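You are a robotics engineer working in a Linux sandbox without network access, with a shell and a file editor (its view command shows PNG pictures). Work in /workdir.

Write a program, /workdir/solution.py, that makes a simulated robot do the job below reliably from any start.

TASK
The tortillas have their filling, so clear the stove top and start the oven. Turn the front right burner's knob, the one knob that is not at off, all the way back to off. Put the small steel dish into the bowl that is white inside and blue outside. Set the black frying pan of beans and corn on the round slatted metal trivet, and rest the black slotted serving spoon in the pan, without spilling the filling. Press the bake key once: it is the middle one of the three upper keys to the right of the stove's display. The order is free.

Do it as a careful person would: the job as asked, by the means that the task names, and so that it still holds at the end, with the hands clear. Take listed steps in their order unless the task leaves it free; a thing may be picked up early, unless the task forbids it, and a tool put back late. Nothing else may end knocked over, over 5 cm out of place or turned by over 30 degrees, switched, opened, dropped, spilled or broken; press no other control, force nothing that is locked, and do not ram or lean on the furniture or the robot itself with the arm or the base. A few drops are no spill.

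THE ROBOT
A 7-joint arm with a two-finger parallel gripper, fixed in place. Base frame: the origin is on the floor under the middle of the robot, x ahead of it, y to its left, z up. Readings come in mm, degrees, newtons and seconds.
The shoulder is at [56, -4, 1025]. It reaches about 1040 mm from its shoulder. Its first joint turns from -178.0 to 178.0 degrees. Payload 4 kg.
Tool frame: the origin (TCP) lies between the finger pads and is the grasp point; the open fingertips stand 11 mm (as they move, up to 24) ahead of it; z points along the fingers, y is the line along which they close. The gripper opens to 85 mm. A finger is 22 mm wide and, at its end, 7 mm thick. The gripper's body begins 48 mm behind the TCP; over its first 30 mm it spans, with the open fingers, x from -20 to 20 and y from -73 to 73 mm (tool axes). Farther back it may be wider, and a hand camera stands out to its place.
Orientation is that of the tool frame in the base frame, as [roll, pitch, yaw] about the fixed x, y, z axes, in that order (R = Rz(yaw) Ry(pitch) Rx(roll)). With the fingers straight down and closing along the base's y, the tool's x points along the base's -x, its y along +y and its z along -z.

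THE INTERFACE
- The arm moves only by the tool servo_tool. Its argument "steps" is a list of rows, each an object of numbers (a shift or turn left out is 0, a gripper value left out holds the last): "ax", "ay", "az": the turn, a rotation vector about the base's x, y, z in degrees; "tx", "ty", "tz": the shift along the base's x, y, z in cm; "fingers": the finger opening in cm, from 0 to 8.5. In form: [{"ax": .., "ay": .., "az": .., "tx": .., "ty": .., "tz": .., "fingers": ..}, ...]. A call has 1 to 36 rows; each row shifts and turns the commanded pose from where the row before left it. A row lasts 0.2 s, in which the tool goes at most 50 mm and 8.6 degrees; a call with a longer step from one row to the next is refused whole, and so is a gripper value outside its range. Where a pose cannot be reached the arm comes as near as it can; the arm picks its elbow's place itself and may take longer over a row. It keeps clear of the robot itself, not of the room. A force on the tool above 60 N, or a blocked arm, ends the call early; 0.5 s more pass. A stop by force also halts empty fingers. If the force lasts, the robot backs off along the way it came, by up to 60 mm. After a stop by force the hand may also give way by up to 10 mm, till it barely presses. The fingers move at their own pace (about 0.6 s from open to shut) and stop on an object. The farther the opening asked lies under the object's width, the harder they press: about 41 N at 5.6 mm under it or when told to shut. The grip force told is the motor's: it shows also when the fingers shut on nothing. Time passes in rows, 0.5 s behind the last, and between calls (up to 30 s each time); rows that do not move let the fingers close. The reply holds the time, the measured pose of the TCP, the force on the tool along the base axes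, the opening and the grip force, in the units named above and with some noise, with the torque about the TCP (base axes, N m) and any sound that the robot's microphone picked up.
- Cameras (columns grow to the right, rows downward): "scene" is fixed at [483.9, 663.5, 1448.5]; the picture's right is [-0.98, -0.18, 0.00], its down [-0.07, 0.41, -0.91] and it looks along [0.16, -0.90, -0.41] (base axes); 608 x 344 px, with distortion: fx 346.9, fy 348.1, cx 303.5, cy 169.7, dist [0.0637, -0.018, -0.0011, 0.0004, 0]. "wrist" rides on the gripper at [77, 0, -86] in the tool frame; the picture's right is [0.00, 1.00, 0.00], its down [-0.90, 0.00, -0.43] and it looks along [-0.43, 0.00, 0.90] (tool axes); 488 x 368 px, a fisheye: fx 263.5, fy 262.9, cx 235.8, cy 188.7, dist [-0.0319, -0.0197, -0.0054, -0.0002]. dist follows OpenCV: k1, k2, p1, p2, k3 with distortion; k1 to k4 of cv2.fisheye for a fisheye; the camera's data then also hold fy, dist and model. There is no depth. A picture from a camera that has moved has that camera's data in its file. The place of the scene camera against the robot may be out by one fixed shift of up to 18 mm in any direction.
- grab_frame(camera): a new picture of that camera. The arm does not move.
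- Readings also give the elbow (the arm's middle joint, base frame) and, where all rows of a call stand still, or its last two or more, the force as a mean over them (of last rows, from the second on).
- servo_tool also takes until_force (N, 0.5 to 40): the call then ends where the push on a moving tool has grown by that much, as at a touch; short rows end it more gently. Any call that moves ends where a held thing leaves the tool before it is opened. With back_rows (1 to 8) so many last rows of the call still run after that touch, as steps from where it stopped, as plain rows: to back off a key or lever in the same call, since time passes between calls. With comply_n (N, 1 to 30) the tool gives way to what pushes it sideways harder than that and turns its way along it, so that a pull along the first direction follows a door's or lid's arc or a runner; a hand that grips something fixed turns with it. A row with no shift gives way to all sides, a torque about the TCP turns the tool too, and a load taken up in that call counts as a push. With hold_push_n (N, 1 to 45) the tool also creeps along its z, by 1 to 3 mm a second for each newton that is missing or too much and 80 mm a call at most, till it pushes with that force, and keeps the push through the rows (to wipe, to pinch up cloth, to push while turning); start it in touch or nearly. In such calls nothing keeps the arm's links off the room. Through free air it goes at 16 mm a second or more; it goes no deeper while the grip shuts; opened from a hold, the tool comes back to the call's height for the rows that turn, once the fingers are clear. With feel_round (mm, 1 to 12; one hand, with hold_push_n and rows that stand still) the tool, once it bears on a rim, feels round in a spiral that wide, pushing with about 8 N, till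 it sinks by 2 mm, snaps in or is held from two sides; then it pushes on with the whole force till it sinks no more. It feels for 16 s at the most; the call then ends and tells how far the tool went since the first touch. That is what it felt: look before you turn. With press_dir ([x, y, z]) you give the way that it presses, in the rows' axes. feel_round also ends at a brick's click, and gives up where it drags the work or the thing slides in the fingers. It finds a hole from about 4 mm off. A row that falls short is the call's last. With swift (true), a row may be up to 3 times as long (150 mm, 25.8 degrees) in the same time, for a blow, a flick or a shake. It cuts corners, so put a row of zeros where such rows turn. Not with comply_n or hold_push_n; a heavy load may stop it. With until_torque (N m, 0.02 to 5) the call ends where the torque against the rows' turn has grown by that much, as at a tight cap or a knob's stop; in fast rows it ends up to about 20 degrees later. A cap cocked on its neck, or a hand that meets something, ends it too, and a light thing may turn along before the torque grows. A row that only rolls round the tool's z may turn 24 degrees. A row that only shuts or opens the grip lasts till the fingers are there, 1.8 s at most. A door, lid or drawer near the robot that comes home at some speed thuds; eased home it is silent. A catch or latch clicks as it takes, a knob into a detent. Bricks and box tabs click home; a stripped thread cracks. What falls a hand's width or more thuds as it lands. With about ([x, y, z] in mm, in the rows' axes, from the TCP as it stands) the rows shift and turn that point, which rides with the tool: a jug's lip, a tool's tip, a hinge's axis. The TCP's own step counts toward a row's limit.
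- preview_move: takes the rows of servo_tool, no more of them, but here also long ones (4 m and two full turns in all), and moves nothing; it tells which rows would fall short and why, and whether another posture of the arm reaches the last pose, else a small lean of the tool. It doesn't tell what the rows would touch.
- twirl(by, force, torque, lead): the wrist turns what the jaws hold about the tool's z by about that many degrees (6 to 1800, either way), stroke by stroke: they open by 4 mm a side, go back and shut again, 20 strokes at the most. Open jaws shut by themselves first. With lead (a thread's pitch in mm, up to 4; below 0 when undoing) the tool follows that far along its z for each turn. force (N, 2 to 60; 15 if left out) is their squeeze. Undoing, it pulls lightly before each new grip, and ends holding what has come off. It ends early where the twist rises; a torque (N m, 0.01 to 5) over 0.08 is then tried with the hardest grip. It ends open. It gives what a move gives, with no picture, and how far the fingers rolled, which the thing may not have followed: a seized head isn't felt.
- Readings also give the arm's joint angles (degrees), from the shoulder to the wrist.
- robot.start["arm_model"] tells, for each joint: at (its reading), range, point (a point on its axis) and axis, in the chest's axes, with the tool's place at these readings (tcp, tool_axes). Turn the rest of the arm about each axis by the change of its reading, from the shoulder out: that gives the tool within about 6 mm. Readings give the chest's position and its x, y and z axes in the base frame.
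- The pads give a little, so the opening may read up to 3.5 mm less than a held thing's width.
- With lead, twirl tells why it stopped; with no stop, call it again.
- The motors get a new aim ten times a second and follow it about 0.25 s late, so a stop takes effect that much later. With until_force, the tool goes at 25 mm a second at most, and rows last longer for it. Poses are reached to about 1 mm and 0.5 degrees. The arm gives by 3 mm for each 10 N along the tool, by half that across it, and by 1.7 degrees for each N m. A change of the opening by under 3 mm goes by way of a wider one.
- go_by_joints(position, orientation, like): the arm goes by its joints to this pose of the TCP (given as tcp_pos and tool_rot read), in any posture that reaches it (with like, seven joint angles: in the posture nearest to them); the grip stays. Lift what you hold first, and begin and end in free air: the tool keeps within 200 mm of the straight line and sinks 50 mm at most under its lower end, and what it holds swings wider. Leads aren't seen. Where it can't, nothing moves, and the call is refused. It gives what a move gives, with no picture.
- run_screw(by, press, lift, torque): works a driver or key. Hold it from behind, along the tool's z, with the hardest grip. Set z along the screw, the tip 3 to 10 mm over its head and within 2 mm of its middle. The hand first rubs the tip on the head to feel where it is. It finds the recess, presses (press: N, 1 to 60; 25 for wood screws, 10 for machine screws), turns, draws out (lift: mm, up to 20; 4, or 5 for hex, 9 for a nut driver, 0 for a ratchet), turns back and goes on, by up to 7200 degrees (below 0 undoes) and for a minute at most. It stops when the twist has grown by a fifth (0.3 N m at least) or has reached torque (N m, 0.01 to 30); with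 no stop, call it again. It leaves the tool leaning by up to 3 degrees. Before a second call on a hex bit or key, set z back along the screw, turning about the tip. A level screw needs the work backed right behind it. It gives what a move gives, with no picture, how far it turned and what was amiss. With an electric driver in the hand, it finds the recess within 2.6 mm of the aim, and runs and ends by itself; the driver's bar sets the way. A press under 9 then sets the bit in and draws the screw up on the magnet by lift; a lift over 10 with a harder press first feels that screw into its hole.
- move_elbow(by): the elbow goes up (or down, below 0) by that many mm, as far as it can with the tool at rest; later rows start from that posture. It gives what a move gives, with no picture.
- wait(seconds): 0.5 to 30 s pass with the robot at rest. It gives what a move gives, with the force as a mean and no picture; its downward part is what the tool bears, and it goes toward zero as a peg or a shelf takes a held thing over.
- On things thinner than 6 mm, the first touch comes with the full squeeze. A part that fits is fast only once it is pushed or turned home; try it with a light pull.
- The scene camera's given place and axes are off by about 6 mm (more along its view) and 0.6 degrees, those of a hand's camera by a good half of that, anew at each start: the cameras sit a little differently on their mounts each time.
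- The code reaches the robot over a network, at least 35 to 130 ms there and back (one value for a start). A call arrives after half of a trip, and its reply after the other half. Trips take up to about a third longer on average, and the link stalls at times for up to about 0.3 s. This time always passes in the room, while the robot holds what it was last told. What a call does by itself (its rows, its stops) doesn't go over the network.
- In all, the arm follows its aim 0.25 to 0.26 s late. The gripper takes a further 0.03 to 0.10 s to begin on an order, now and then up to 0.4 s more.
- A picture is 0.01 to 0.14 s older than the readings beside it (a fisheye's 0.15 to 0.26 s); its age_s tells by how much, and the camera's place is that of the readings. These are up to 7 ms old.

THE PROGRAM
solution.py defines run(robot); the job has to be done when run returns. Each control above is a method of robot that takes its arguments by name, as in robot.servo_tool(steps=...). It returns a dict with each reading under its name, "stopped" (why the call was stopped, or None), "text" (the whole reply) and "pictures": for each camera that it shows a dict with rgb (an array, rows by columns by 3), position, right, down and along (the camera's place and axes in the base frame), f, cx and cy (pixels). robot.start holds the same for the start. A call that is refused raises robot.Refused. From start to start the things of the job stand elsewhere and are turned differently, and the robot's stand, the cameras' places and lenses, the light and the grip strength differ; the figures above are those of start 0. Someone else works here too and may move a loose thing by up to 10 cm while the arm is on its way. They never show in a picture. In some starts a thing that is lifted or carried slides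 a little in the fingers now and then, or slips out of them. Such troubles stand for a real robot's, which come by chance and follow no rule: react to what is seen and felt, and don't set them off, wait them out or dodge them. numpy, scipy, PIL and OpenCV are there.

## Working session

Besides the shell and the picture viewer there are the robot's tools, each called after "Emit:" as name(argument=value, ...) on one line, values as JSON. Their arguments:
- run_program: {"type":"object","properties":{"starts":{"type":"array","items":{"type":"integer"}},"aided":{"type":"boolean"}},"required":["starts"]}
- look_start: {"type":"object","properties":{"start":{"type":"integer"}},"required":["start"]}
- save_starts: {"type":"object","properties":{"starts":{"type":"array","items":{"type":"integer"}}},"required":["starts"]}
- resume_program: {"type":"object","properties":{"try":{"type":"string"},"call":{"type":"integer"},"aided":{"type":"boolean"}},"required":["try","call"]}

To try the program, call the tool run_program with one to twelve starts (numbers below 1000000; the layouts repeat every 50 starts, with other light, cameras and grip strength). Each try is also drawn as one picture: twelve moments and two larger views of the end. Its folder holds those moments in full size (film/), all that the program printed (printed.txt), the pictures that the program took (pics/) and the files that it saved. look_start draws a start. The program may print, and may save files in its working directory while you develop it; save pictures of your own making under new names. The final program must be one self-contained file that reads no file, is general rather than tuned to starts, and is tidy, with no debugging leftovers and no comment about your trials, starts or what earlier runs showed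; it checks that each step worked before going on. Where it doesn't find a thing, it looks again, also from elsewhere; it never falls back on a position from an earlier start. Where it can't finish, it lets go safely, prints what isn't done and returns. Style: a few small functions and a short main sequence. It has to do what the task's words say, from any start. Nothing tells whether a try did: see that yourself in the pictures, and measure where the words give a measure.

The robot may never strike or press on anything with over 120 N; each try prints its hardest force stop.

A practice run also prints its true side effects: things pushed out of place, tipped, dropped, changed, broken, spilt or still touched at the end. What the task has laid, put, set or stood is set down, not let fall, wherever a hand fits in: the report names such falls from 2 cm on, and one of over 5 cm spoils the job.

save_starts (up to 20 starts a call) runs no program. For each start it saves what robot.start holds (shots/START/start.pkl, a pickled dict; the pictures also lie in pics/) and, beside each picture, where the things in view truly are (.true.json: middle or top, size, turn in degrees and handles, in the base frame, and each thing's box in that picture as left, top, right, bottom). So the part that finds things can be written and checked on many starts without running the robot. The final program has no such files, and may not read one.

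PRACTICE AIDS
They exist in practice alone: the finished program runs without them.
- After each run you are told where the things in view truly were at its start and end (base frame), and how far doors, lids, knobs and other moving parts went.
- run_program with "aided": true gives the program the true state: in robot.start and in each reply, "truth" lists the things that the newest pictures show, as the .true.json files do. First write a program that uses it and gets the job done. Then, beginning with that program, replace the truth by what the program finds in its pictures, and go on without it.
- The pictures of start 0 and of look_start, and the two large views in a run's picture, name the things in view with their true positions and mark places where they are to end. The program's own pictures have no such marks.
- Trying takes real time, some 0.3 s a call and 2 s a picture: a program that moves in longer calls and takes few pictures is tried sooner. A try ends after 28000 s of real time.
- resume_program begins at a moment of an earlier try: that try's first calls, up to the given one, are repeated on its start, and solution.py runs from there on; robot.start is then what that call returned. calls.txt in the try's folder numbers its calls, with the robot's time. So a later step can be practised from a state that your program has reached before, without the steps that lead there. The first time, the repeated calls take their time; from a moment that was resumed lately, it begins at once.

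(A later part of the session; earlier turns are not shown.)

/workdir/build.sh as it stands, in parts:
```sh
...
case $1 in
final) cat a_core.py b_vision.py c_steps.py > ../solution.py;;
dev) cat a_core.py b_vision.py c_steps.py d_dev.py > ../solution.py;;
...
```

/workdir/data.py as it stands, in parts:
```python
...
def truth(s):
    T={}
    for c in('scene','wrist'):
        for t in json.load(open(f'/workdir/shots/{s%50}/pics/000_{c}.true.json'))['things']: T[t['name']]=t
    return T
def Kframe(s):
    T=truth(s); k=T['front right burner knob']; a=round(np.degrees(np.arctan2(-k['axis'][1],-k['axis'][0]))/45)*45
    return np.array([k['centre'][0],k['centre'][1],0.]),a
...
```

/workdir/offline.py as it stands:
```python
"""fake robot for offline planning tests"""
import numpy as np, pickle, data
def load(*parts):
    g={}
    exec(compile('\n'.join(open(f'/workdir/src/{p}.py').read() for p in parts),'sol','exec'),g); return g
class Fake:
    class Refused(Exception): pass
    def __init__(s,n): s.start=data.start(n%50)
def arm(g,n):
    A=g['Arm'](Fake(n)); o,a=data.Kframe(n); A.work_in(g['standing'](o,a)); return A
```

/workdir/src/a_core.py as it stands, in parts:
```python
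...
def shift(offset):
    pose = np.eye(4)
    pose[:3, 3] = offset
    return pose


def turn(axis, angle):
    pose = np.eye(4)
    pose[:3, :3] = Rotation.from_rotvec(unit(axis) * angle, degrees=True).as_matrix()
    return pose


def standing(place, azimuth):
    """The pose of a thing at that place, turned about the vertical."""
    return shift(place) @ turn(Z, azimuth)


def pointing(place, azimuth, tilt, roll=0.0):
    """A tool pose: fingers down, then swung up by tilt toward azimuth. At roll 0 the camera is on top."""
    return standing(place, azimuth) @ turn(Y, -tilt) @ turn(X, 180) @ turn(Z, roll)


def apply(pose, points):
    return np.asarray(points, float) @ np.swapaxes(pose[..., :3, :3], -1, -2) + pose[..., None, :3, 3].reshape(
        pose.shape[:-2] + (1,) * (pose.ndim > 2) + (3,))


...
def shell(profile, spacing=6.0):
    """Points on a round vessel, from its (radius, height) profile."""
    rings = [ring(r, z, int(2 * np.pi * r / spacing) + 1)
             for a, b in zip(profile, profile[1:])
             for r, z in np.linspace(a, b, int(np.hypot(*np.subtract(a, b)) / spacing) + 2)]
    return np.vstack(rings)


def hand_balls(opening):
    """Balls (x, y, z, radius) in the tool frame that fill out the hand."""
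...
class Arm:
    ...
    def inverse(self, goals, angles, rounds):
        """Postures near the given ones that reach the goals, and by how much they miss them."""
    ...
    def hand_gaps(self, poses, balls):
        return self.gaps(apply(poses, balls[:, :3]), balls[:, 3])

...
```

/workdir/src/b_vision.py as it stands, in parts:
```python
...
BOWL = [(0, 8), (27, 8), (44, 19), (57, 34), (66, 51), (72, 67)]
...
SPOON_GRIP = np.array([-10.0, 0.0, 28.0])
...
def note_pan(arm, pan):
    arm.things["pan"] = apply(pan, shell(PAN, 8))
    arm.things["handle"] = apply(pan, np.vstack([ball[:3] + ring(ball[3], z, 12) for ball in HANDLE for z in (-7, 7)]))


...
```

Emit:
run_program(starts=[23,30,15,13,25,6], aided=true)

```text
start 23: the program ran to its end; ended at 300 s after 193 calls; force stops 0; side effects: none; picture: runs/022_start23/film.png
truly, at the start (base frame, mm): front right burner knob middle [400.0, -54.0, 838.0], turned to 90.0 degrees (shut 0.0, open 180.0); small steel dish middle [928.0, -225.0, 924.0], turned -2.0 degrees; frying pan middle [496.0, -213.0, 999.0], turned -135.0 degrees; trivet middle [144.0, -359.0, 924.0], turned 84.0 degrees; black slotted spoon middle [294.0, -527.0, 930.0], turned -135.0 degrees; bake key middle [952.0, -336.0, 1144.0], slid to -0.0 (shut 0.0, open 2.0); back right burner knob middle [456.0, 2.0, 838.0], turned to 0.0 degrees (shut 0.0, open 180.0); right grate middle [649.0, -220.0, 927.0], turned -135.0 degrees; purple knitted towel middle [389.0, 1.0, 695.0]
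truly, at the end (base frame, mm): front right burner knob middle [400.0, -54.0, 838.0], turned to 0.3 degrees (shut 0.0, open 180.0); frying pan middle [496.0, -213.0, 999.0], turned -135.0 degrees; trivet middle [144.0, -359.0, 924.0], turned 84.0 degrees; black slotted spoon middle [567.0, -60.0, 994.0], turned -96.0 degrees; bake key middle [952.0, -336.0, 1144.0], slid to -0.0 (shut 0.0, open 2.0); broil key middle [934.0, -354.0, 1145.0], slid to -0.0 (shut 0.0, open 2.0); off key middle [944.0, -334.0, 1115.0], slid to -0.0 (shut 0.0, open 2.0); up arrow key middle [969.0, -318.0, 1143.0], slid to -0.0 (shut 0.0, open 2.0); down arrow key middle [962.0, -316.0, 1114.0], slid to -0.0 (shut 0.0, open 2.0); key lock key middle [927.0, -351.0, 1116.0], slid to -0.0 (shut 0.0, open 2.0); oven light key middle [1041.0, -246.0, 1145.0], slid to -0.0 (shut 0.0, open 2.0); keep warm key middle [1036.0, -243.0, 1115.0], slid to -0.0 (shut 0.0, open 2.0); timer key middle [1058.0, -229.0, 1144.0], slid to -0.0 (shut 0.0, open 2.0); clock key middle [1053.0, -225.0, 1114.0], slid to -0.0 (shut 0.0, open 2.0); back right burner cap middle [732.0, -303.0, 930.0], turned -135.0 degrees; right grate middle [649.0, -220.0, 927.0], turned -135.0 degrees
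truly, parts that move: front right burner knob turns from 0 (shut) to 180 (open) degrees: 90 at the start, 0.3 to 90 on the way, 0.3 at the end; bake key slides from 0 (shut) to 2 (open) mm: -0 at the start, -0 to -0 on the way, -0 at the end; back right burner knob turns from 0 (shut) to 180 (open) degrees: 0 at the start, 0 to 0 on the way, 0 at the end; top drawer slides from 0 (shut) to 475 (open) mm: 0 at the start, 0 to 0 on the way, 0 at the end; back left burner knob turns from 0 (shut) to 180 (open) degrees: 0 at the start, 0 to 0 on the way, 0 at the end; oven door turns from 0 (shut) to 88 (open) degrees: -0 at the start, -0 to -0 on the way, -0 at the end; second drawer slides from 0 (shut) to 475 (open) mm: 0 at the start, 0 to 0 on the way, 0 at the end; blender power key slides from 0 (shut) to 2 (open) mm: -0 at the start, -0 to -0 on the way, -0 at the end
pan_onto_trivet: the arm finds no free way there
pan_onto_trivet: the arm finds no free way there
pan_onto_trivet: the arm finds no free way there
pan_onto_trivet: the arm finds no free way there
press_bake_key: the key did not click
press_bake_key: the key did not click
press_bake_key: the key did not click
press_bake_key: the key did not click
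Not done: pan_onto_trivet, press_bake_key

start 30: the program ran to its end; ended at 340 s after 192 calls; force stops 0; side effects: none; picture: runs/022_start30/film.png
truly, at the start (base frame, mm): front right burner knob middle [321.0, 145.0, 838.0], turned to 90.0 degrees (shut 0.0, open 180.0); small steel dish middle [699.0, 400.0, 924.0], turned -11.0 degrees; leftover bowl top [350.0, -701.0, 923.0], turned -148.0 degrees; frying pan middle [501.0, 100.0, 999.0], turned -90.0 degrees; trivet middle [341.0, -145.0, 924.0], turned -38.0 degrees; black slotted spoon middle [580.0, -265.0, 930.0], turned -90.0 degrees; bake key middle [910.0, 335.0, 1144.0], slid to -0.0 (shut 0.0, open 2.0)
truly, at the end (base frame, mm): front right burner knob middle [321.0, 145.0, 838.0], turned to 3.1 degrees (shut 0.0, open 180.0); frying pan middle [501.0, 100.0, 999.0], turned -90.0 degrees; trivet middle [341.0, -145.0, 924.0], turned -38.0 degrees; black slotted spoon middle [443.0, 261.0, 994.0], turned -50.0 degrees; bake key middle [910.0, 335.0, 1144.0], slid to -0.0 (shut 0.0, open 2.0); broil key middle [911.0, 310.0, 1145.0], slid to -0.0 (shut 0.0, open 2.0); off key middle [904.0, 331.0, 1115.0], slid to -0.0 (shut 0.0, open 2.0); up arrow key middle [910.0, 360.0, 1143.0], slid to -0.0 (shut 0.0, open 2.0); down arrow key middle [904.0, 356.0, 1114.0], slid to -0.0 (shut 0.0, open 2.0); key lock key middle [904.0, 307.0, 1116.0], slid to -0.0 (shut 0.0, open 2.0); oven light key middle [911.0, 462.0, 1145.0], slid to -0.0 (shut 0.0, open 2.0); keep warm key middle [904.0, 461.0, 1115.0], slid to -0.0 (shut 0.0, open 2.0); timer key middle [910.0, 486.0, 1144.0], slid to -0.0 (shut 0.0, open 2.0); clock key middle [904.0, 485.0, 1114.0], slid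 to -0.0 (shut 0.0, open 2.0); back right burner cap middle [732.0, 203.0, 930.0], turned -90.0 degrees; right grate middle [615.0, 203.0, 927.0], turned -90.0 degrees
truly, parts that move: front right burner knob turns from 0 (shut) to 180 (open) degrees: 90 at the start, 2.8 to 90 on the way, 3.1 at the end; bake key slides from 0 (shut) to 2 (open) mm: -0 at the start, -0 to -0 on the way, -0 at the end; back right burner knob turns from 0 (shut) to 180 (open) degrees: 0 at the start, 0 to 0 on the way, 0 at the end; back left burner knob turns from 0 (shut) to 180 (open) degrees: 0 at the start, 0 to 0 on the way, 0 at the end; top drawer slides from 0 (shut) to 475 (open) mm: 0 at the start, 0 to 0 on the way, 0 at the end; oven door turns from 0 (shut) to 88 (open) degrees: -0 at the start, -0 to -0 on the way, -0 at the end; second drawer slides from 0 (shut) to 475 (open) mm: 0 at the start, 0 to 0 on the way, 0 at the end; toaster lever slides from 0 (shut) to 58 (open) mm: -0 at the start, -0 to -0 on the way, -0 at the end
pan_onto_trivet: the arm finds no free way there
pan_onto_trivet: the arm finds no free way there
pan_onto_trivet: the arm finds no free way there
pan_onto_trivet: the arm finds no free way there
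press_bake_key: the key did not click
press_bake_key: the key did not click
press_bake_key: the key did not click
press_bake_key: the key did not click
Not done: pan_onto_trivet, press_bake_key

start 15: the program ran to its end; ended at 337 s after 225 calls; force stops 0; side effects: none; picture: runs/022_start15/film.png
truly, at the start (base frame, mm): front right burner knob middle [271.0, -205.0, 838.0], turned to 90.0 degrees (shut 0.0, open 180.0); small steel dish middle [657.0, 61.0, 924.0], turned 89.0 degrees; leftover bowl top [316.0, -840.0, 923.0], turned -67.0 degrees; frying pan middle [451.0, -250.0, 999.0], turned -90.0 degrees; trivet middle [276.0, -506.0, 924.0], turned 145.0 degrees; black slotted spoon middle [532.0, -735.0, 930.0], turned 92.0 degrees; right grate middle [564.0, -147.0, 927.0], turned -90.0 degrees; back right burner cap middle [682.0, -147.0, 930.0], turned -90.0 degrees; front tortilla middle [439.0, 248.0, 951.0]; baking sheet middle [532.0, 256.0, 959.0], turned -90.0 degrees; back tortilla middle [634.0, 242.0, 952.0]; left grate middle [564.0, 247.0, 927.0], turned -90.0 degrees; back right burner knob middle [271.0, -126.0, 838.0], turned to 0.0 degrees (shut 0.0, open 180.0); back left burner knob middle [271.0, 226.0, 838.0], turned to 0.0 degrees (shut 0.0, open 180.0)
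truly, at the end (base frame, mm): small steel dish middle [315.0, -846.0, 935.0], turned 46.0 degrees; leftover bowl top [316.0, -840.0, 923.0], turned -67.0 degrees; frying pan middle [235.0, -583.0, 986.0], turned -120.0 degrees; black slotted spoon middle [346.0, -443.0, 979.0], turned -140.0 degrees; bake key middle [860.0, -15.0, 1144.0], slid to -0.0 (shut 0.0, open 2.0); broil key middle [861.0, -40.0, 1145.0], slid to -0.0 (shut 0.0, open 2.0); off key middle [854.0, -19.0, 1115.0], slid to -0.0 (shut 0.0, open 2.0); up arrow key middle [860.0, 11.0, 1143.0], slid to -0.0 (shut 0.0, open 2.0); down arrow key middle [854.0, 7.0, 1114.0], slid to -0.0 (shut 0.0, open 2.0); key lock key middle [854.0, -43.0, 1116.0], slid to -0.0 (shut 0.0, open 2.0); oven light key middle [860.0, 112.0, 1145.0], slid to -0.0 (shut 0.0, open 2.0); keep warm key middle [854.0, 111.0, 1115.0], slid to -0.0 (shut 0.0, open 2.0); timer key middle [860.0, 136.0, 1144.0], slid to -0.0 (shut 0.0, open 2.0); clock key middle [854.0, 135.0, 1114.0], slid to -0.0 (shut 0.0, open 2.0); back right burner cap middle [682.0, -147.0, 930.0], turned -90.0 degrees; right grate middle [565.0, -147.0, 927.0], turned -90.0 degrees
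truly, parts that move: front right burner knob turns from 0 (shut) to 180 (open) degrees: 90 at the start, 0.2 to 90 on the way, 0.2 at the end; back right burner knob turns from 0 (shut) to 180 (open) degrees: 0 at the start, 0 to 0 on the way, 0 at the end; back left burner knob turns from 0 (shut) to 180 (open) degrees: 0 at the start, 0 to 0 on the way, 0 at the end; top drawer slides from 0 (shut) to 475 (open) mm: 0 at the start, 0 to 0 on the way, 0 at the end; oven door turns from 0 (shut) to 88 (open) degrees: -0 at the start, -0 to -0 on the way, -0 at the end; second drawer slides from 0 (shut) to 475 (open) mm: 0 at the start, 0 to 0 on the way, 0 at the end; browning dial turns from 0 (shut) to 240 (open) degrees: 100 at the start, 100 to 100 on the way, 100 at the end; blender power key slides from 0 (shut) to 2 (open) mm: -0 at the start, -0 to -0 on the way, -0 at the end
pan off [-1.   1.9  0. ]
press_bake_key: the key did not click
press_bake_key: the key did not click
press_bake_key: the key did not click
press_bake_key: the key did not click
Not done: press_bake_key

start 13: the program ran to its end; ended at 320 s after 219 calls; force stops 0; side effects: none; picture: runs/022_start13/film.png
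truly, at the start (base frame, mm): front right burner knob middle [372.0, 82.0, 838.0], turned to 90.0 degrees (shut 0.0, open 180.0); small steel dish middle [559.0, 604.0, 924.0], turned -45.0 degrees; frying pan middle [531.0, 178.0, 999.0], turned -45.0 degrees; trivet middle [561.0, -54.0, 924.0], turned 63.0 degrees; black slotted spoon middle [826.0, -162.0, 930.0], turned -100.0 degrees; bake key middle [654.0, 633.0, 1144.0], slid to -0.0 (shut 0.0, open 2.0); back right burner knob middle [316.0, 138.0, 838.0], turned to 0.0 degrees (shut 0.0, open 180.0); top drawer middle [734.0, -101.0, 778.0], slid to 0.0 (shut 0.0, open 475.0)
truly, at the end (base frame, mm): front right burner knob middle [372.0, 82.0, 838.0], turned to 0.4 degrees (shut 0.0, open 180.0); frying pan middle [603.0, -132.0, 986.0], turned -65.0 degrees; black slotted spoon middle [905.0, -160.0, 930.0], turned -105.0 degrees; bake key middle [654.0, 633.0, 1144.0], slid to -0.0 (shut 0.0, open 2.0); broil key middle [672.0, 615.0, 1145.0], slid to -0.0 (shut 0.0, open 2.0); off key middle [652.0, 626.0, 1115.0], slid to -0.0 (shut 0.0, open 2.0); up arrow key middle [636.0, 651.0, 1143.0], slid to -0.0 (shut 0.0, open 2.0); down arrow key middle [634.0, 644.0, 1114.0], slid to -0.0 (shut 0.0, open 2.0); key lock key middle [669.0, 609.0, 1116.0], slid to -0.0 (shut 0.0, open 2.0); oven light key middle [564.0, 723.0, 1145.0], slid to -0.0 (shut 0.0, open 2.0); keep warm key middle [561.0, 718.0, 1115.0], slid to -0.0 (shut 0.0, open 2.0); timer key middle [547.0, 740.0, 1144.0], slid to -0.0 (shut 0.0, open 2.0); clock key middle [544.0, 734.0, 1114.0], slid to -0.0 (shut 0.0, open 2.0); back right burner cap middle [622.0, 414.0, 930.0], turned -45.0 degrees; right grate middle [538.0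, 331.0, 927.0], turned -45.0 degrees; back tortilla middle [313.0, 655.0, 952.0]
truly, parts that move: front right burner knob turns from 0 (shut) to 180 (open) degrees: 90 at the start, 0.4 to 90 on the way, 0.4 at the end; bake key slides from 0 (shut) to 2 (open) mm: -0 at the start, -0 to -0 on the way, -0 at the end; back right burner knob turns from 0 (shut) to 180 (open) degrees: 0 at the start, 0 to 0 on the way, 0 at the end; top drawer slides from 0 (shut) to 475 (open) mm: 0 at the start, 0 to 0 on the way, 0 at the end; back left burner knob turns from 0 (shut) to 180 (open) degrees: 0 at the start, 0 to 0 on the way, 0 at the end; oven door turns from 0 (shut) to 88 (open) degrees: -0 at the start, -0 to -0 on the way, -0 at the end; second drawer slides from 0 (shut) to 475 (open) mm: 0 at the start, 0 to 0 on the way, 0 at the end; blender power key slides from 0 (shut) to 2 (open) mm: -0 at the start, -0 to -0 on the way, -0 at the end
spoon_into_pan: the arm finds no free way there
spoon_into_pan: the arm finds no free way there
spoon_into_pan: the arm finds no free way there
spoon_into_pan: the arm finds no free way there
pan off [ 1.  -0.5  0. ]
press_bake_key: the key did not click
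press_bake_key: the key did not click
press_bake_key: the key did not click
press_bake_key: the key did not click
Not done: spoon_into_pan, press_bake_key

start 25: the program ran to its end; ended at 329 s after 191 calls; force stops 0; side effects: none; picture: runs/022_start25/film.png
truly, at the start (base frame, mm): front right burner knob middle [421.0, 45.0, 838.0], turned to 90.0 degrees (shut 0.0, open 180.0); small steel dish middle [806.0, 297.0, 924.0], turned -122.0 degrees; frying pan middle [601.0, 0.0, 999.0], turned -90.0 degrees; trivet middle [406.0, -169.0, 924.0], turned 14.0 degrees; black slotted spoon middle [650.0, -564.0, 930.0], turned -106.0 degrees; bake key middle [1010.0, 235.0, 1144.0], slid to -0.0 (shut 0.0, open 2.0)
truly, at the end (base frame, mm): front right burner knob middle [421.0, 45.0, 838.0], turned to 4.3 degrees (shut 0.0, open 180.0); small steel dish middle [420.0, -758.0, 935.0], turned -138.0 degrees; frying pan middle [601.0, 0.0, 999.0], turned -90.0 degrees; trivet middle [406.0, -169.0, 924.0], turned 14.0 degrees; black slotted spoon middle [543.0, 160.0, 994.0], turned -52.0 degrees; bake key middle [1010.0, 235.0, 1144.0], slid to -0.0 (shut 0.0, open 2.0); broil key middle [1011.0, 210.0, 1145.0], slid to -0.0 (shut 0.0, open 2.0); off key middle [1004.0, 231.0, 1115.0], slid to -0.0 (shut 0.0, open 2.0); up arrow key middle [1010.0, 260.0, 1143.0], slid to -0.0 (shut 0.0, open 2.0); down arrow key middle [1004.0, 256.0, 1114.0], slid to -0.0 (shut 0.0, open 2.0); key lock key middle [1004.0, 207.0, 1116.0], slid to -0.0 (shut 0.0, open 2.0); oven light key middle [1011.0, 362.0, 1145.0], slid to -0.0 (shut 0.0, open 2.0); keep warm key middle [1004.0, 361.0, 1115.0], slid to -0.0 (shut 0.0, open 2.0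); timer key middle [1010.0, 386.0, 1144.0], slid to -0.0 (shut 0.0, open 2.0); clock key middle [1004.0, 385.0, 1114.0], slid to -0.0 (shut 0.0, open 2.0); back right burner cap middle [832.0, 103.0, 930.0], turned -90.0 degrees
truly, parts that move: front right burner knob turns from 0 (shut) to 180 (open) degrees: 90 at the start, 3.3 to 90 on the way, 4.3 at the end; bake key slides from 0 (shut) to 2 (open) mm: -0 at the start, -0 to -0 on the way, -0 at the end; back right burner knob turns from 0 (shut) to 180 (open) degrees: 0 at the start, 0 to 0 on the way, 0 at the end; back left burner knob turns from 0 (shut) to 180 (open) degrees: 0 at the start, 0 to 0 on the way, 0 at the end; top drawer slides from 0 (shut) to 475 (open) mm: 0 at the start, 0 to 0 on the way, 0 at the end; oven door turns from 0 (shut) to 88 (open) degrees: -0 at the start, -0 to -0 on the way, -0 at the end; second drawer slides from 0 (shut) to 475 (open) mm: 0 at the start, 0 to 0 on the way, 0 at the end; narrow cupboard drawer slides from 0 (shut) to 475 (open) mm: 0 at the start, 0 to 0 on the way, 0 at the end
pan_onto_trivet: the arm finds no free way there
pan_onto_trivet: the arm finds no free way there
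pan_onto_trivet: the arm finds no free way there
pan_onto_trivet: the arm finds no free way there
press_bake_key: the key did not click
press_bake_key: the key did not click
press_bake_key: the key did not click
press_bake_key: the key did not click
Not done: pan_onto_trivet, press_bake_key

start 6: the program ran to its end; ended at 367 s after 244 calls; force stops 0; side effects: none; picture: runs/022_start6/film.png
truly, at the start (base frame, mm): front right burner knob middle [371.0, -205.0, 838.0], turned to 90.0 degrees (shut 0.0, open 180.0); small steel dish middle [872.0, 32.0, 924.0], turned -90.0 degrees; frying pan middle [551.0, -250.0, 999.0], turned -90.0 degrees; trivet middle [407.0, -523.0, 924.0], turned -19.0 degrees; black slotted spoon middle [619.0, -700.0, 930.0], turned -88.0 degrees; back right burner knob middle [371.0, -126.0, 838.0], turned to 0.0 degrees (shut 0.0, open 180.0); front tortilla middle [539.0, 248.0, 951.0]; back left burner knob middle [371.0, 226.0, 838.0], turned to 0.0 degrees (shut 0.0, open 180.0); baking sheet middle [632.0, 256.0, 959.0], turned -90.0 degrees; right grate middle [664.0, -147.0, 927.0], turned -90.0 degrees; front left burner knob middle [371.0, 305.0, 838.0], turned to 0.0 degrees (shut 0.0, open 180.0); left grate middle [664.0, 247.0, 927.0], turned -90.0 degrees
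truly, at the end (base frame, mm): front right burner knob middle [371.0, -205.0, 838.0], turned to 0.3 degrees (shut 0.0, open 180.0); small steel dish middle [401.0, -755.0, 935.0], turned 123.0 degrees; frying pan middle [374.0, -603.0, 986.0], turned -114.0 degrees; black slotted spoon middle [388.0, -432.0, 980.0], turned -74.0 degrees; bake key middle [960.0, -15.0, 1144.0], slid to -0.0 (shut 0.0, open 2.0); broil key middle [961.0, -40.0, 1145.0], slid to -0.0 (shut 0.0, open 2.0); off key middle [954.0, -19.0, 1115.0], slid to -0.0 (shut 0.0, open 2.0); up arrow key middle [960.0, 11.0, 1143.0], slid to -0.0 (shut 0.0, open 2.0); down arrow key middle [954.0, 7.0, 1114.0], slid to -0.0 (shut 0.0, open 2.0); key lock key middle [954.0, -43.0, 1116.0], slid to -0.0 (shut 0.0, open 2.0); oven light key middle [960.0, 112.0, 1145.0], slid to -0.0 (shut 0.0, open 2.0); keep warm key middle [954.0, 111.0, 1115.0], slid to -0.0 (shut 0.0, open 2.0); timer key middle [960.0, 136.0, 1144.0], slid to -0.0 (shut 0.0, open 2.0); clock key middle [954.0, 135.0, 1114.0], slid to -0.0 (shut 0.0, open 2.0); back right burner cap middle [782.0, -147.0, 930.0], turned -90.0 degrees; right grate middle [665.0, -147.0, 927.0], turned -90.0 degrees
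truly, parts that move: front right burner knob turns from 0 (shut) to 180 (open) degrees: 90 at the start, 0.3 to 90 on the way, 0.3 at the end; back right burner knob turns from 0 (shut) to 180 (open) degrees: 0 at the start, 0 to 0 on the way, 0 at the end; back left burner knob turns from 0 (shut) to 180 (open) degrees: 0 at the start, 0 to 0 on the way, 0 at the end; front left burner knob turns from 0 (shut) to 180 (open) degrees: 0 at the start, 0 to 0 on the way, 0 at the end; top drawer slides from 0 (shut) to 475 (open) mm: 0 at the start, 0 to 0 on the way, 0 at the end; oven door turns from 0 (shut) to 88 (open) degrees: -0 at the start, -0 to -0 on the way, -0 at the end; second drawer slides from 0 (shut) to 475 (open) mm: 0 at the start, 0 to 0 on the way, 0 at the end; browning dial turns from 0 (shut) to 240 (open) degrees: 100 at the start, 100 to 100 on the way, 100 at the end
dish_into_bowl: the dish has been moved
pan off [-0.4  2.2  0. ]
press_bake_key: the key did not click
press_bake_key: the key did not click
press_bake_key: the key did not click
press_bake_key: the key did not click
Not done: press_bake_key
```

```bash
cd /workdir && grep -n "press" runs/022_start6/log.txt | head -14 | cut -c1-250; cat x4.py | head -60; grep -n "## seen" runs/022_start6/log.txt | cut -c1-100
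```

```text
240:203 go_by t326 [ 162.1 -176.3 1131.7] e F [-0.7 -0.3  0.1] M [0.0, -0.01, -0.02] w 85.1 0.1 q [-58  15  -4  94 -50  40  75]   go_by_joints:345<travel:338<begin:355<press_bake_key:805
241:204 go_by t328 [ 394.7   52.6 1159.3] e F [-0.4  0.   0.2] M [0.0, -0.02, 0.02] w 85.2 0.1 q [-26  26  -4  78 -49  34  65]   go_by_joints:345<travel:338<begin:355<press_bake_key:805
242:205 go_by t329 [ 453.4  189.  1169.8] e F [-0.3  0.8 -0.6] M [-0.03, 0.0, -0.04] w 85.2 0.1 q [-14  30  -4  72 -48  31  60]   go_by_joints:345<travel:338<begin:355<press_bake_key:805
243:206 servo t330 [ 453.9  188.1 1169.9] e F [0.9 0.4 0.8] M [0.01, -0.03, 0.02] w 49.7 0.1 q [-14  30  -4  72 -48  31  60]   servo:360<grip:392<press_bake_key:807
244:207 servo t331 [ 516.2  188.3 1156.3] e F [-0.2 -0.1  0.6] M [-0.02, 0.04, 0.0] w 49.7 0.0 q [-10  40  -1  57 -44  35  54]   servo:360<move:375<press_bake_key:808
245:208 PIC 53 wrist picture:401<find_key:895<press_bake_key:809
246:209 servo t333 [ 515.9  188.4 1156.3] e F [-0.2 -0.3  0.6] M [0.01, -0.04, -0.01] w 0.2 22.6 q [-10  40  -1  57 -44  35  54]   servo:360<grip:392<press_bake_key:810
247:210 servo t334 [ 551.4  188.8 1149.3] e F [ 0.3  0.9 -0.4] M [0.0, 0.0, -0.03] w 0.2 23.1 q [ -9  46   2  47 -42  38  49]   servo:360<move:375<press_bake_key:811
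248:211 PIC 54 wrist picture:401<press_bake_key:812
249:212 servo t335 [ 556.6  188.3 1146.9] e F [-0.4  0.9 -0.6] M [-0.01, -0.02, -0.01] w 0.2 23.1 q [ -9  47   2  45 -42  39  49]   servo:360<press:387<press_bake_key:814
250:213 servo t336 [ 536.8  190.5 1152.8] e F [-0.6  1.2  0.3] M [-0.03, 0.01, 0.01] w 0.2 23.6 q [ -9  43   0  52 -43  36  51]   servo:360<move:375<press_bake_key:815
251:214 servo t337 [ 451.8  188.4 1171.1] e F [-0.2 -0.8 -0.8] M [0.0, -0.01, 0.02] w 0.2 23.4 q [-15  30  -6  72 -47  30  60]   servo:360<move:375<withdraw:537<press_bake_key:816
252:215 go_by t339 [ 453.4  188.1 1169.9] e F [ 0.9  0.  -0.2] M [0.0, 0.04, 0.0] w 0.2 23.1 q [-13  30  -4  72 -49  31  61]   go_by_joints:345<travel:338<begin:355<press_bake_key:805
253:216 servo t340 [ 453.4  188.3 1169.7] e F [-0.5 -0.5 -0.4] M [0.0, 0.0, 0.04] w 49.8 0.0 q [-13  30  -3  72 -49  32  60]   servo:360<grip:392<press_bake_key:807
def _run0(robot):
    arm=Arm(robot); arm.work_in(standing([337,188,0],45)); rng=np.random.default_rng(0)
    arm.move(arm.aim@shift(-40*Z)); arm.move(at_key(KEY,18,0,30))
    def rows(ds): return [arm.row(np.eye(4),shift(d*KEY_AXIS)) for d in ds]
    for name,depth,sp,dwell in (('B',2,3,0),('B',4,3,0),('B',6,3,0),('B',4,1.5,0),('B',4,6,0),('B',4,12,1),('B',7,1.5,0),('A',6,0,0)):
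        o=[]
        for i in range(24):
            k=KEY+[0,*rng.uniform(-2.5,2.5,2)]; g=rng.uniform(6,9); arm.move(at_key(k,18,0,g)); h=''
            if name=='B':
                L=g+depth+rng.uniform(-.5,.5); n=int(np.ceil(L/sp))
                arm.reading=robot.servo_tool(steps=rows([L/n]*n+[0]*dwell+[-25])); h=arm.reading.get('heard','')
            else:
                arm.reading=robot.servo_tool(steps=rows([0]*8),hold_push_n=depth,press_dir=(arm.to_base[:3,:3]@KEY_AXIS).tolist()); h=arm.reading.get('heard','')
                arm.reading=robot.servo_tool(steps=rows([-25])); h+=arm.reading.get('heard','').replace('click','click R')
            arm.aim=arm.pose
            o.append(str(h.count('click'))+h.replace('click','').strip(', '))
        print(name,depth,sp,' '.join(o))
40:## seen leftover bowl [  25. -555.  923.] -13.0
43:## seen leftover bowl [  25. -555.  923.] -13.0
45:## seen small steel dish [501. 237. 924.] -90.0
50:## seen small steel dish [501. 237. 924.] -90.0
53:## seen small steel dish [501. 237. 924.] -90.0
61:## seen small steel dish [455. 266. 924.] -91.0
68:## seen leftover bowl [  25. -555.  923.] -13.0
71:## seen leftover bowl [  25. -555.  923.] -13.0
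73:## seen small steel dish [455. 266. 924.] -91.0
78:## seen small steel dish [455. 266. 924.] -91.0
81:## seen small steel dish [455. 266. 924.] -91.0
89:## seen small steel dish [455. 266. 924.] -91.0
100:## seen leftover bowl [  25. -555.  923.] -13.0
103:## seen leftover bowl [  25. -555.  923.] -13.0
112:## seen leftover bowl [  25. -555.  923.] -13.0
115:## seen leftover bowl [  25. -555.  923.] -13.0
117:## seen small steel dish [  30. -550.  935.] 123.0
121:## seen frying pan [180. -45. 999.] -90.0
124:## seen frying pan [180. -45. 999.] -90.0
126:## seen black slotted spoon [ 248. -495.  930.] -88.0
129:## seen black slotted spoon [ 248. -495.  930.] -88.0
132:## seen black slotted spoon [ 248. -495.  930.] -88.0
138:## seen black slotted spoon [ 248. -495.  930.] -88.0
147:## seen frying pan [180. -45. 999.] -90.0
150:## seen frying pan [180. -45. 999.] -90.0
163:## seen frying pan [180. -45. 999.] -90.0
166:## seen frying pan [180. -45. 999.] -90.0
168:## seen black slotted spoon [122. 116. 994.] -50.0
171:## seen frying pan [180. -45. 999.] -90.0
174:## seen frying pan [180. -45. 999.] -90.0
178:## seen trivet [  36. -318.  924.] -19.0
181:## seen trivet [  36. -318.  924.] -19.0
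232:## seen frying pan [   3. -398.  986.] -114.0
235:## seen frying pan [   3. -398.  986.] -114.0
```

```bash
cd /workdir && for s in 23 30 25; do echo == $s; grep -n "pan_onto" runs/022_start$s/log.txt | cut -c1-230 | head -24 | tail -14; done; echo; grep -n "spoon" runs/022_start13/log.txt | cut -c1-230 | head -24
```

```text
== 23
153:123 PIC 30 wrist picture:401<look_at:457<find:466<find_pan:473<pan_onto_trivet:778
157:126 PIC 31 wrist picture:401<look_at:457<find:463<pan_onto_trivet:779
160:128 PIC 32 wrist picture:401<look_at:457<find:466<pan_onto_trivet:779
162:129 servo t209 [   9.5 -356.9 1109.7] e F [ 0.  -0.4 -0.4] M [0.03, 0.04, -0.03] w 65.0 0.1 q [-59  -9   3 105  12  70 -43]   servo:360<grip:392<twist_pan:727<pan_onto_trivet:782
165:132 PIC 33 wrist picture:401<look_at:457<find:463<find_pan:473<pan_onto_trivet:778
168:134 PIC 34 wrist picture:401<look_at:457<find:466<find_pan:473<pan_onto_trivet:778
172:137 PIC 35 wrist picture:401<look_at:457<find:463<pan_onto_trivet:779
175:139 PIC 36 wrist picture:401<look_at:457<find:466<pan_onto_trivet:779
177:140 servo t232 [   9.8 -356.  1109.6] e F [-0.6  0.1  0. ] M [-0.01, 0.02, -0.02] w 65.0 0.1 q [-58  -8   4 105  13  71 -44]   servo:360<grip:392<twist_pan:727<pan_onto_trivet:782
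180:143 PIC 37 wrist picture:401<look_at:457<find:463<find_pan:473<pan_onto_trivet:778
183:145 PIC 38 wrist picture:401<look_at:457<find:466<find_pan:473<pan_onto_trivet:778
187:148 PIC 39 wrist picture:401<look_at:457<find:463<pan_onto_trivet:779
190:150 PIC 40 wrist picture:401<look_at:457<find:466<pan_onto_trivet:779
192:151 servo t253 [   9.9 -356.1 1109.6] e F [ 0.1 -0.4 -0.1] M [-0.02, 0.01, -0.01] w 65.0 0.0 q [-59  -8   4 105  12  70 -43]   servo:360<grip:392<twist_pan:727<pan_onto_trivet:782
== 30
151:122 PIC 29 wrist picture:401<look_at:457<find:466<find_pan:473<pan_onto_trivet:778
155:125 PIC 30 wrist picture:401<look_at:457<find:463<pan_onto_trivet:779
158:127 PIC 31 wrist picture:401<look_at:457<find:466<pan_onto_trivet:779
160:128 servo t243 [ -22.3 -268.3 1109.8] e F [-0.7 -0.5  0.5] M [0.02, 0.04, -0.02] w 64.8 0.2 q [-28 -19   0 112   0  70   1]   servo:360<grip:392<twist_pan:727<pan_onto_trivet:782
163:131 PIC 32 wrist picture:401<look_at:457<find:463<find_pan:473<pan_onto_trivet:778
166:133 PIC 33 wrist picture:401<look_at:457<find:466<find_pan:473<pan_onto_trivet:778
170:136 PIC 34 wrist picture:401<look_at:457<find:463<pan_onto_trivet:779
173:138 PIC 35 wrist picture:401<look_at:457<find:466<pan_onto_trivet:779
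175:139 servo t267 [ -22.9 -268.4 1109.7] e F [-0.1 -0.5  0.7] M [-0.02, 0.01, 0.0] w 64.8 0.0 q [-28 -19   0 112   0  70   1]   servo:360<grip:392<twist_pan:727<pan_onto_trivet:782
178:142 PIC 36 wrist picture:401<look_at:457<find:463<find_pan:473<pan_onto_trivet:778
181:144 PIC 37 wrist picture:401<look_at:457<find:466<find_pan:473<pan_onto_trivet:778
185:147 PIC 38 wrist picture:401<look_at:457<find:463<pan_onto_trivet:779
188:149 PIC 39 wrist picture:401<look_at:457<find:466<pan_onto_trivet:779
190:150 servo t290 [ -22.4 -268.6 1110.3] e F [-0.2 -0.5 -0.5] M [0.02, -0.02, -0.02] w 64.8 0.1 q [-28 -19   0 112   0  70   1]   servo:360<grip:392<twist_pan:727<pan_onto_trivet:782
== 25
153:124 PIC 29 wrist picture:401<look_at:457<find:466<find_pan:473<pan_onto_trivet:778
157:127 PIC 30 wrist picture:401<look_at:457<find:463<pan_onto_trivet:779
160:129 PIC 31 wrist picture:401<look_at:457<find:466<pan_onto_trivet:779
162:130 servo t239 [ -58.  -193.7 1109.7] e F [-0.1 -0.3  0.2] M [0.0, -0.01, 0.0] w 65.0 0.1 q [-28  -9  -1 106   0  66   2]   servo:360<grip:392<twist_pan:727<pan_onto_trivet:782
164:132 PIC 32 wrist picture:401<look_at:457<find:463<find_pan:473<pan_onto_trivet:778
167:134 PIC 33 wrist picture:401<look_at:457<find:466<find_pan:473<pan_onto_trivet:778
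171:137 PIC 34 wrist picture:401<look_at:457<find:463<pan_onto_trivet:779
174:139 PIC 35 wrist picture:401<look_at:457<find:466<pan_onto_trivet:779
176:140 servo t261 [ -58.4 -193.9 1109.7] e F [0.3 0.5 0.2] M [-0.01, 0.0, 0.01] w 65.0 0.0 q [-26  -9   0 106   0  66   2]   servo:360<grip:392<twist_pan:727<pan_onto_trivet:782
178:142 PIC 36 wrist picture:401<look_at:457<find:463<find_pan:473<pan_onto_trivet:778
181:144 PIC 37 wrist picture:401<look_at:457<find:466<find_pan:473<pan_onto_trivet:778
185:147 PIC 38 wrist picture:401<look_at:457<find:463<pan_onto_trivet:779
188:149 PIC 39 wrist picture:401<look_at:457<find:466<pan_onto_trivet:779
190:150 servo t283 [ -58.3 -193.9 1109.5] e F [-1.1 -0.5  1.5] M [0.02, 0.01, 0.01] w 65.0 0.1 q [-27  -9   0 106   0  66   2]   servo:360<grip:392<twist_pan:727<pan_onto_trivet:782

86:72 PIC 14 wrist picture:401<look_at:457<find:463<find_pan:473<spoon_into_pan:660
89:74 PIC 15 wrist picture:401<look_at:457<find:466<find_pan:473<spoon_into_pan:660
91:75 PIC 16 wrist picture:401<spoon_into_pan:661
92:## seen black slotted spoon [ 148.5 -493.6  930. ] -100.0
94:77 PIC 17 wrist picture:401<look_at:457<find:463<spoon_into_pan:663
95:## seen black slotted spoon [ 148.5 -493.6  930. ] -100.0
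97:79 PIC 18 wrist picture:401<look_at:457<find:466<spoon_into_pan:663
98:## seen black slotted spoon [ 148.5 -493.6  930. ] -100.0
99:80 servo t129 [ 101.2 -421.9 1128.6] e F [0.4 1.1 0.3] M [-0.01, 0.04, 0.01] w 35.9 0.1 q [-12  35   1  49  -1  69   1]   servo:360<grip:392<pick:495<pick_spoon:656<spoon_into_pan:663
101:82 PIC 19 wrist picture:401<look_at:457<find:463<find_pan:473<spoon_into_pan:660
104:84 PIC 20 wrist picture:401<look_at:457<find:466<find_pan:473<spoon_into_pan:660
106:85 PIC 21 wrist picture:401<spoon_into_pan:661
107:## seen black slotted spoon [ 148.5 -493.6  930. ] -100.0
109:87 PIC 22 wrist picture:401<look_at:457<find:463<spoon_into_pan:663
110:## seen black slotted spoon [ 148.5 -493.6  930. ] -100.0
112:89 PIC 23 wrist picture:401<look_at:457<find:466<spoon_into_pan:663
113:## seen black slotted spoon [ 148.5 -493.6  930. ] -100.0
114:90 servo t144 [ 101.2 -421.6 1128.7] e F [-0.3  0.4 -0.5] M [0.02, -0.01, -0.03] w 35.9 0.1 q [-12  35   1  49  -1  69   1]   servo:360<grip:392<pick:495<pick_spoon:656<spoon_into_pan:663
116:92 PIC 24 wrist picture:401<look_at:457<find:463<find_pan:473<spoon_into_pan:660
119:94 PIC 25 wrist picture:401<look_at:457<find:466<find_pan:473<spoon_into_pan:660
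121:95 PIC 26 wrist picture:401<spoon_into_pan:661
122:## seen black slotted spoon [ 148.5 -493.6  930. ] -100.0
124:97 PIC 27 wrist picture:401<look_at:457<find:463<spoon_into_pan:663
125:## seen black slotted spoon [ 148.5 -493.6  930. ] -100.0
```

```bash
cd /workdir && grep -n "## seen leftover" runs/022_start13/log.txt | tail -1; cat > /tmp/t.py <<'E'
import sys; sys.path.insert(0,'/workdir')
import offline, numpy as np, data
np.set_printoptions(suppress=True,precision=1,linewidth=200)
for s in range(40):
    T=data.truth(s); o,a=data.Kframe(s); out=[s]
    for n in ('black slotted spoon','leftover bowl','cereal bowl','trivet'):
        if n in T:
            t=T[n]; p=data.toK(s,t.get('centre',t.get('top')))
            if 'spoon' in n:
                h=data.toK(s,t['handles'][0]); out+=[n[-5:],p[:2].round(), round(np.degrees(np.arctan2(*(p-h)[1::-1])))]
            else: out+=[n[-5:],p[:2].round()]
    print(*out, 'sh',data.toK(s,[56,-4,0])[:2].round())
E
python3 /tmp/t.py
```

```text
81:## seen leftover bowl [  21.9 -760.1  923. ] -43.0
0 spoon [ 259. -410.] -90 rivet [   6. -446.] sh [-315.  101.]
1 spoon [ 227. -548.] -89  bowl [  53. -723.] rivet [  18. -448.] sh [-315.  101.]
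2 spoon [ 259. -410.] -90  bowl [   2. -813.] rivet [  35. -285.] sh [-315.  -99.]
3 spoon [ 259. -410.] -90 rivet [  48. -385.] sh [-334.   63.]
4 spoon [ 259. -410.] -90 rivet [  -7. -369.] sh [-334.   63.]
5 spoon [ 259. -410.] -90  bowl [   8. -556.] rivet [  48. -246.] sh [-265.  201.]
6 spoon [ 248. -495.] -88 rivet [  36. -318.] sh [-315.  201.]
7 spoon [ 260. -410.] -90  bowl [  15. -844.] rivet [  30. -312.] sh [-334.   62.]
8 spoon [ 259. -410.] -90  bowl [  94. -805.] rivet [  76. -478.] sh [-315.  -99.]
9 spoon [ 259. -410.] -90  bowl [  87. -586.] rivet [  63. -379.] sh [-315.  101.]
10 spoon [ 259. -410.] -90  bowl [ 102. -567.] rivet [ -17. -286.] sh [-265.  151.]
11 spoon [ 259. -410.] -90  bowl [  34. -546.] rivet [  60. -270.] sh [-315.  151.]
12 spoon [ 259. -410.] -90  bowl [  89. -636.] rivet [  42. -279.] sh [-265.  151.]
13 spoon [ 148. -494.] -145 rivet [  37. -230.] sh [-284.  163.]
14 spoon [ 259. -410.] -90  bowl [ 181. -694.] rivet [  -5. -308.] sh [-265.  151.]
15 spoon [ 261. -530.] 92  bowl [  45. -635.] rivet [   5. -301.] sh [-215.  201.]
16 spoon [ 259. -410.] -90 rivet [  -6. -359.] sh [-334.  -37.]
17 spoon [ 211. -523.] -87  bowl [   8. -696.] rivet [   1. -377.] sh [-265.  151.]
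18 spoon [ 259. -410.] -90  bowl [  95. -638.] rivet [  21. -300.] sh [-215.  201.]
19 spoon [ 259. -410.] -90  bowl [  97. -666.] rivet [  51. -360.] sh [-265.  151.]
20 spoon [ 259. -410.] -90  bowl [  73. -657.] rivet [  51. -289.] sh [-265.  151.]
21 spoon [ 260. -410.] -90  bowl [  42. -823.] rivet [  24. -393.] sh [-334.   62.]
22 spoon [ 259. -410.] -90 rivet [  81. -379.] sh [-315.  -99.]
23 spoon [ 260. -409.] -90 rivet [  35. -397.] sh [-279. -208.]
24 spoon [ 259. -410.] -90 rivet [  36. -395.] sh [-334.   63.]
25 spoon [ 229. -609.] -106 rivet [ -15. -214.] sh [-365.  -49.]
26 spoon [ 259. -410.] -90  bowl [  48. -540.] rivet [  90. -293.] sh [-315.  151.]
27 spoon [ 259. -410.] -90 rivet [ -16. -305.] sh [-265.  151.]
28 spoon [ 259. -410.] -90  bowl [  27. -750.] rivet [   5. -346.] sh [-315.  101.]
29 spoon [ 259. -410.] -90 rivet [  -3. -492.] sh [-315.  101.]
30 spoon [ 259. -410.] -90  bowl [  29. -846.] rivet [  20. -290.] sh [-265. -149.]
31 spoon [ 259. -410.] -90 rivet [  54. -359.] sh [-334.   63.]
32 spoon [ 259. -410.] -90 rivet [  -4. -322.] sh [-334.  -37.]
33 spoon [ 259. -410.] -90  bowl [  59. -518.] rivet [ -20. -231.] sh [-265.  151.]
34 spoon [ 259. -410.] -90  bowl [ 161. -712.] rivet [  61. -485.] sh [-265.  151.]
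35 spoon [ 259. -410.] -90 rivet [  26. -545.] sh [-334.  -37.]
36 spoon [ 259. -410.] -90  bowl [   0. -575.] rivet [  30. -276.] sh [-315.  151.]
37 spoon [ 259. -410.] -90  bowl [  39. -583.] rivet [  13. -214.] sh [-215.  201.]
38 spoon [ 260. -410.] -90 rivet [  11. -330.] sh [-334.   62.]
39 spoon [ 260. -410.] -90 rivet [  -2. -381.] sh [-334.   62.]
```

View /workdir/runs/022_start13/film.png

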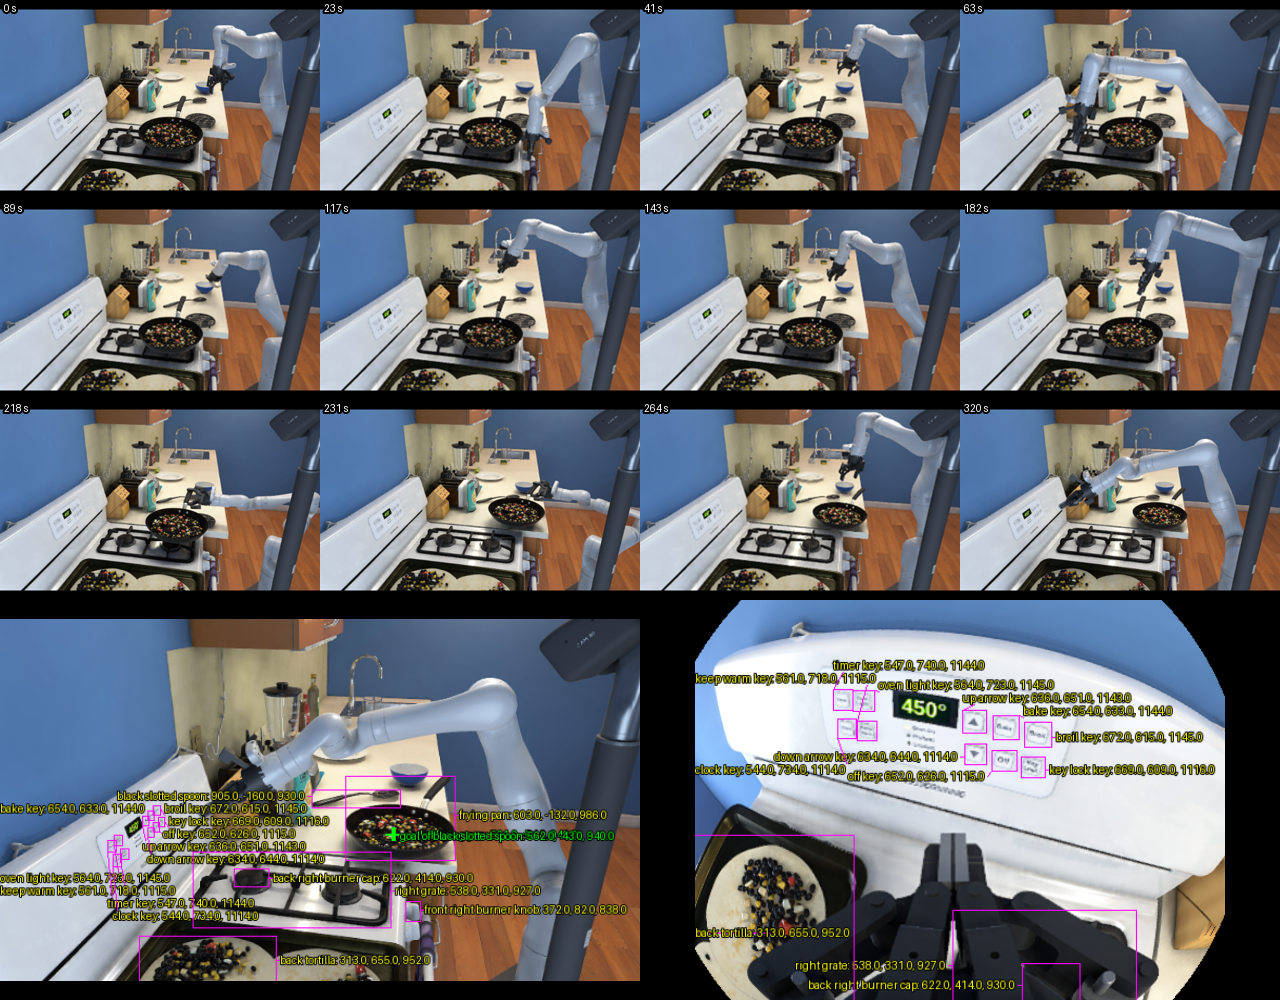

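```bash
cd /workdir && cat > /tmp/t.py <<'E'
import sys; sys.path.insert(0,'/workdir')
import offline, numpy as np, data, itertools
np.set_printoptions(suppress=True,precision=1,linewidth=200)
g=offline.load('a_core','b_vision','c_steps'); globals().update(g)
A=offline.arm(g,13); note_pan(A,standing([176,51,946],-95)); A.things['bowl']=apply(shift([22,-760,915]),shell(BOWL,4))
spoon=standing([148.5,-493.6,915],-145)
options = list(itertools.product(range(-50, 51, 10), range(-20, 21, 10), (0, 180)))
pinches = [spoon @ shift(SPOON_GRIP) @ turn(X, across) @ pointing([0, 0, 0], 0, along, roll) @ shift(-14 * Z) for along, across, roll in options]
paths = [[shift(150 * Z) @ pinch, shift(50 * Z) @ pinch, pinch] for pinch in pinches]
balls=hand_balls(36)
for k in range(3):
    G=A.hand_gaps(np.array(paths)[:,k],balls); print(k,G.min(1).round()[::2])
i=options.index((0,0,0)); print(A.hand_gaps(np.array(paths)[i:i+1,2],balls))
P=np.array(paths)
for k in range(3):
    q,miss=A.inverse(P[:,k],np.tile([-12,35,1,49,-1,69,1.],(len(P),1)),60); print(miss.round()[::2])
print(A.shoulder)
E
python3 /tmp/t.py
```

```text
0 [ 60.  60.  60.  60.  60.  60.  60.  60.  60.  60.  60.  60.  60.  60.  60.  60.  60.  60.  60.  60.  60.  60.  60.  60.  60.  60.  60.  60.  60.  60.  44.  60.  60.  60.  60.   8.  33.  59.  60.
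  60. -17.  -0.  23.  48.  60.   0.  -6.   3.  22.  45.  32.  24.  22.  29.  44.]
1 [ 58.  60.  60.  60.  58.  59.  60.  60.  60.  59.  59.  60.  60.  60.  59.  60.  60.  60.  60.  60.  60.  60.  60.  60.  60.  60.  60.  60.  60.  60.  60.  60.  60.  60.  60.  60.  60.  60.  60.
  60.  49.  54.  60.  60.  59.  14.  23.  36.  47.  57. -22. -11.  -0.  10.  19.]
2 [  8.  11.  11.  11.   8.   9.  12.  16.  12.   9.   9.  12.  16.  12.   9.  10.  13.  17.  13.  10.  11.  14.  18.  14.  11.  12.  15.  19.  15.  12.  11.  14.  18.  14.  11.  10.  13.  17.  13.
  10.   9.  12.  16.  12.   9. -13.  -7.  11.  12.   9. -42. -34. -32. -24.  -9.]
[[18.8 18.8 29.8 29.8 38.8 56.8 60.  60.  60.  60.  60.  60.  18.8 18.8 29.8 29.8 38.8 56.8 60.  60.  60.  60.  60.  60.  60.  60.  60.  60.  60.  60. ]]
[752. 715. 662. 605. 535. 764. 713. 648. 580. 500. 772. 709. 641. 564. 469. 777. 706. 636. 556. 444. 777. 704. 630. 545. 422. 772. 698. 624. 540. 408. 759. 689. 619. 531. 395. 740. 677. 607. 519.
 389. 710. 655. 585. 508. 389. 666. 616. 559. 488. 394. 609. 570. 528. 469. 400.]
[747. 683. 617. 553. 473. 728. 668. 599. 519. 407. 726. 658. 585. 495. 278. 724. 651. 572. 471.  15. 718. 643. 562. 454.   0. 709. 637. 557. 441.   0. 699. 630. 547. 431.   0. 683. 617. 534. 422.
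   0. 659. 592. 522. 416.  71. 618. 565. 503. 415. 284. 570. 533. 478. 414. 326.]
[725. 675. 608. 542. 456. 718. 657. 587. 503. 367. 712. 643. 568. 466.   0. 707. 633. 550. 437.   0. 698. 624. 540. 412.   0. 690. 618. 531. 393.   0. 680. 612. 520. 381.   0. 666. 596. 511. 377.
   0. 640. 575. 501. 381.   0. 603. 552. 482. 391.  70. 563. 524. 468. 400. 303.]
[-282.   158.4 1024.8]
```

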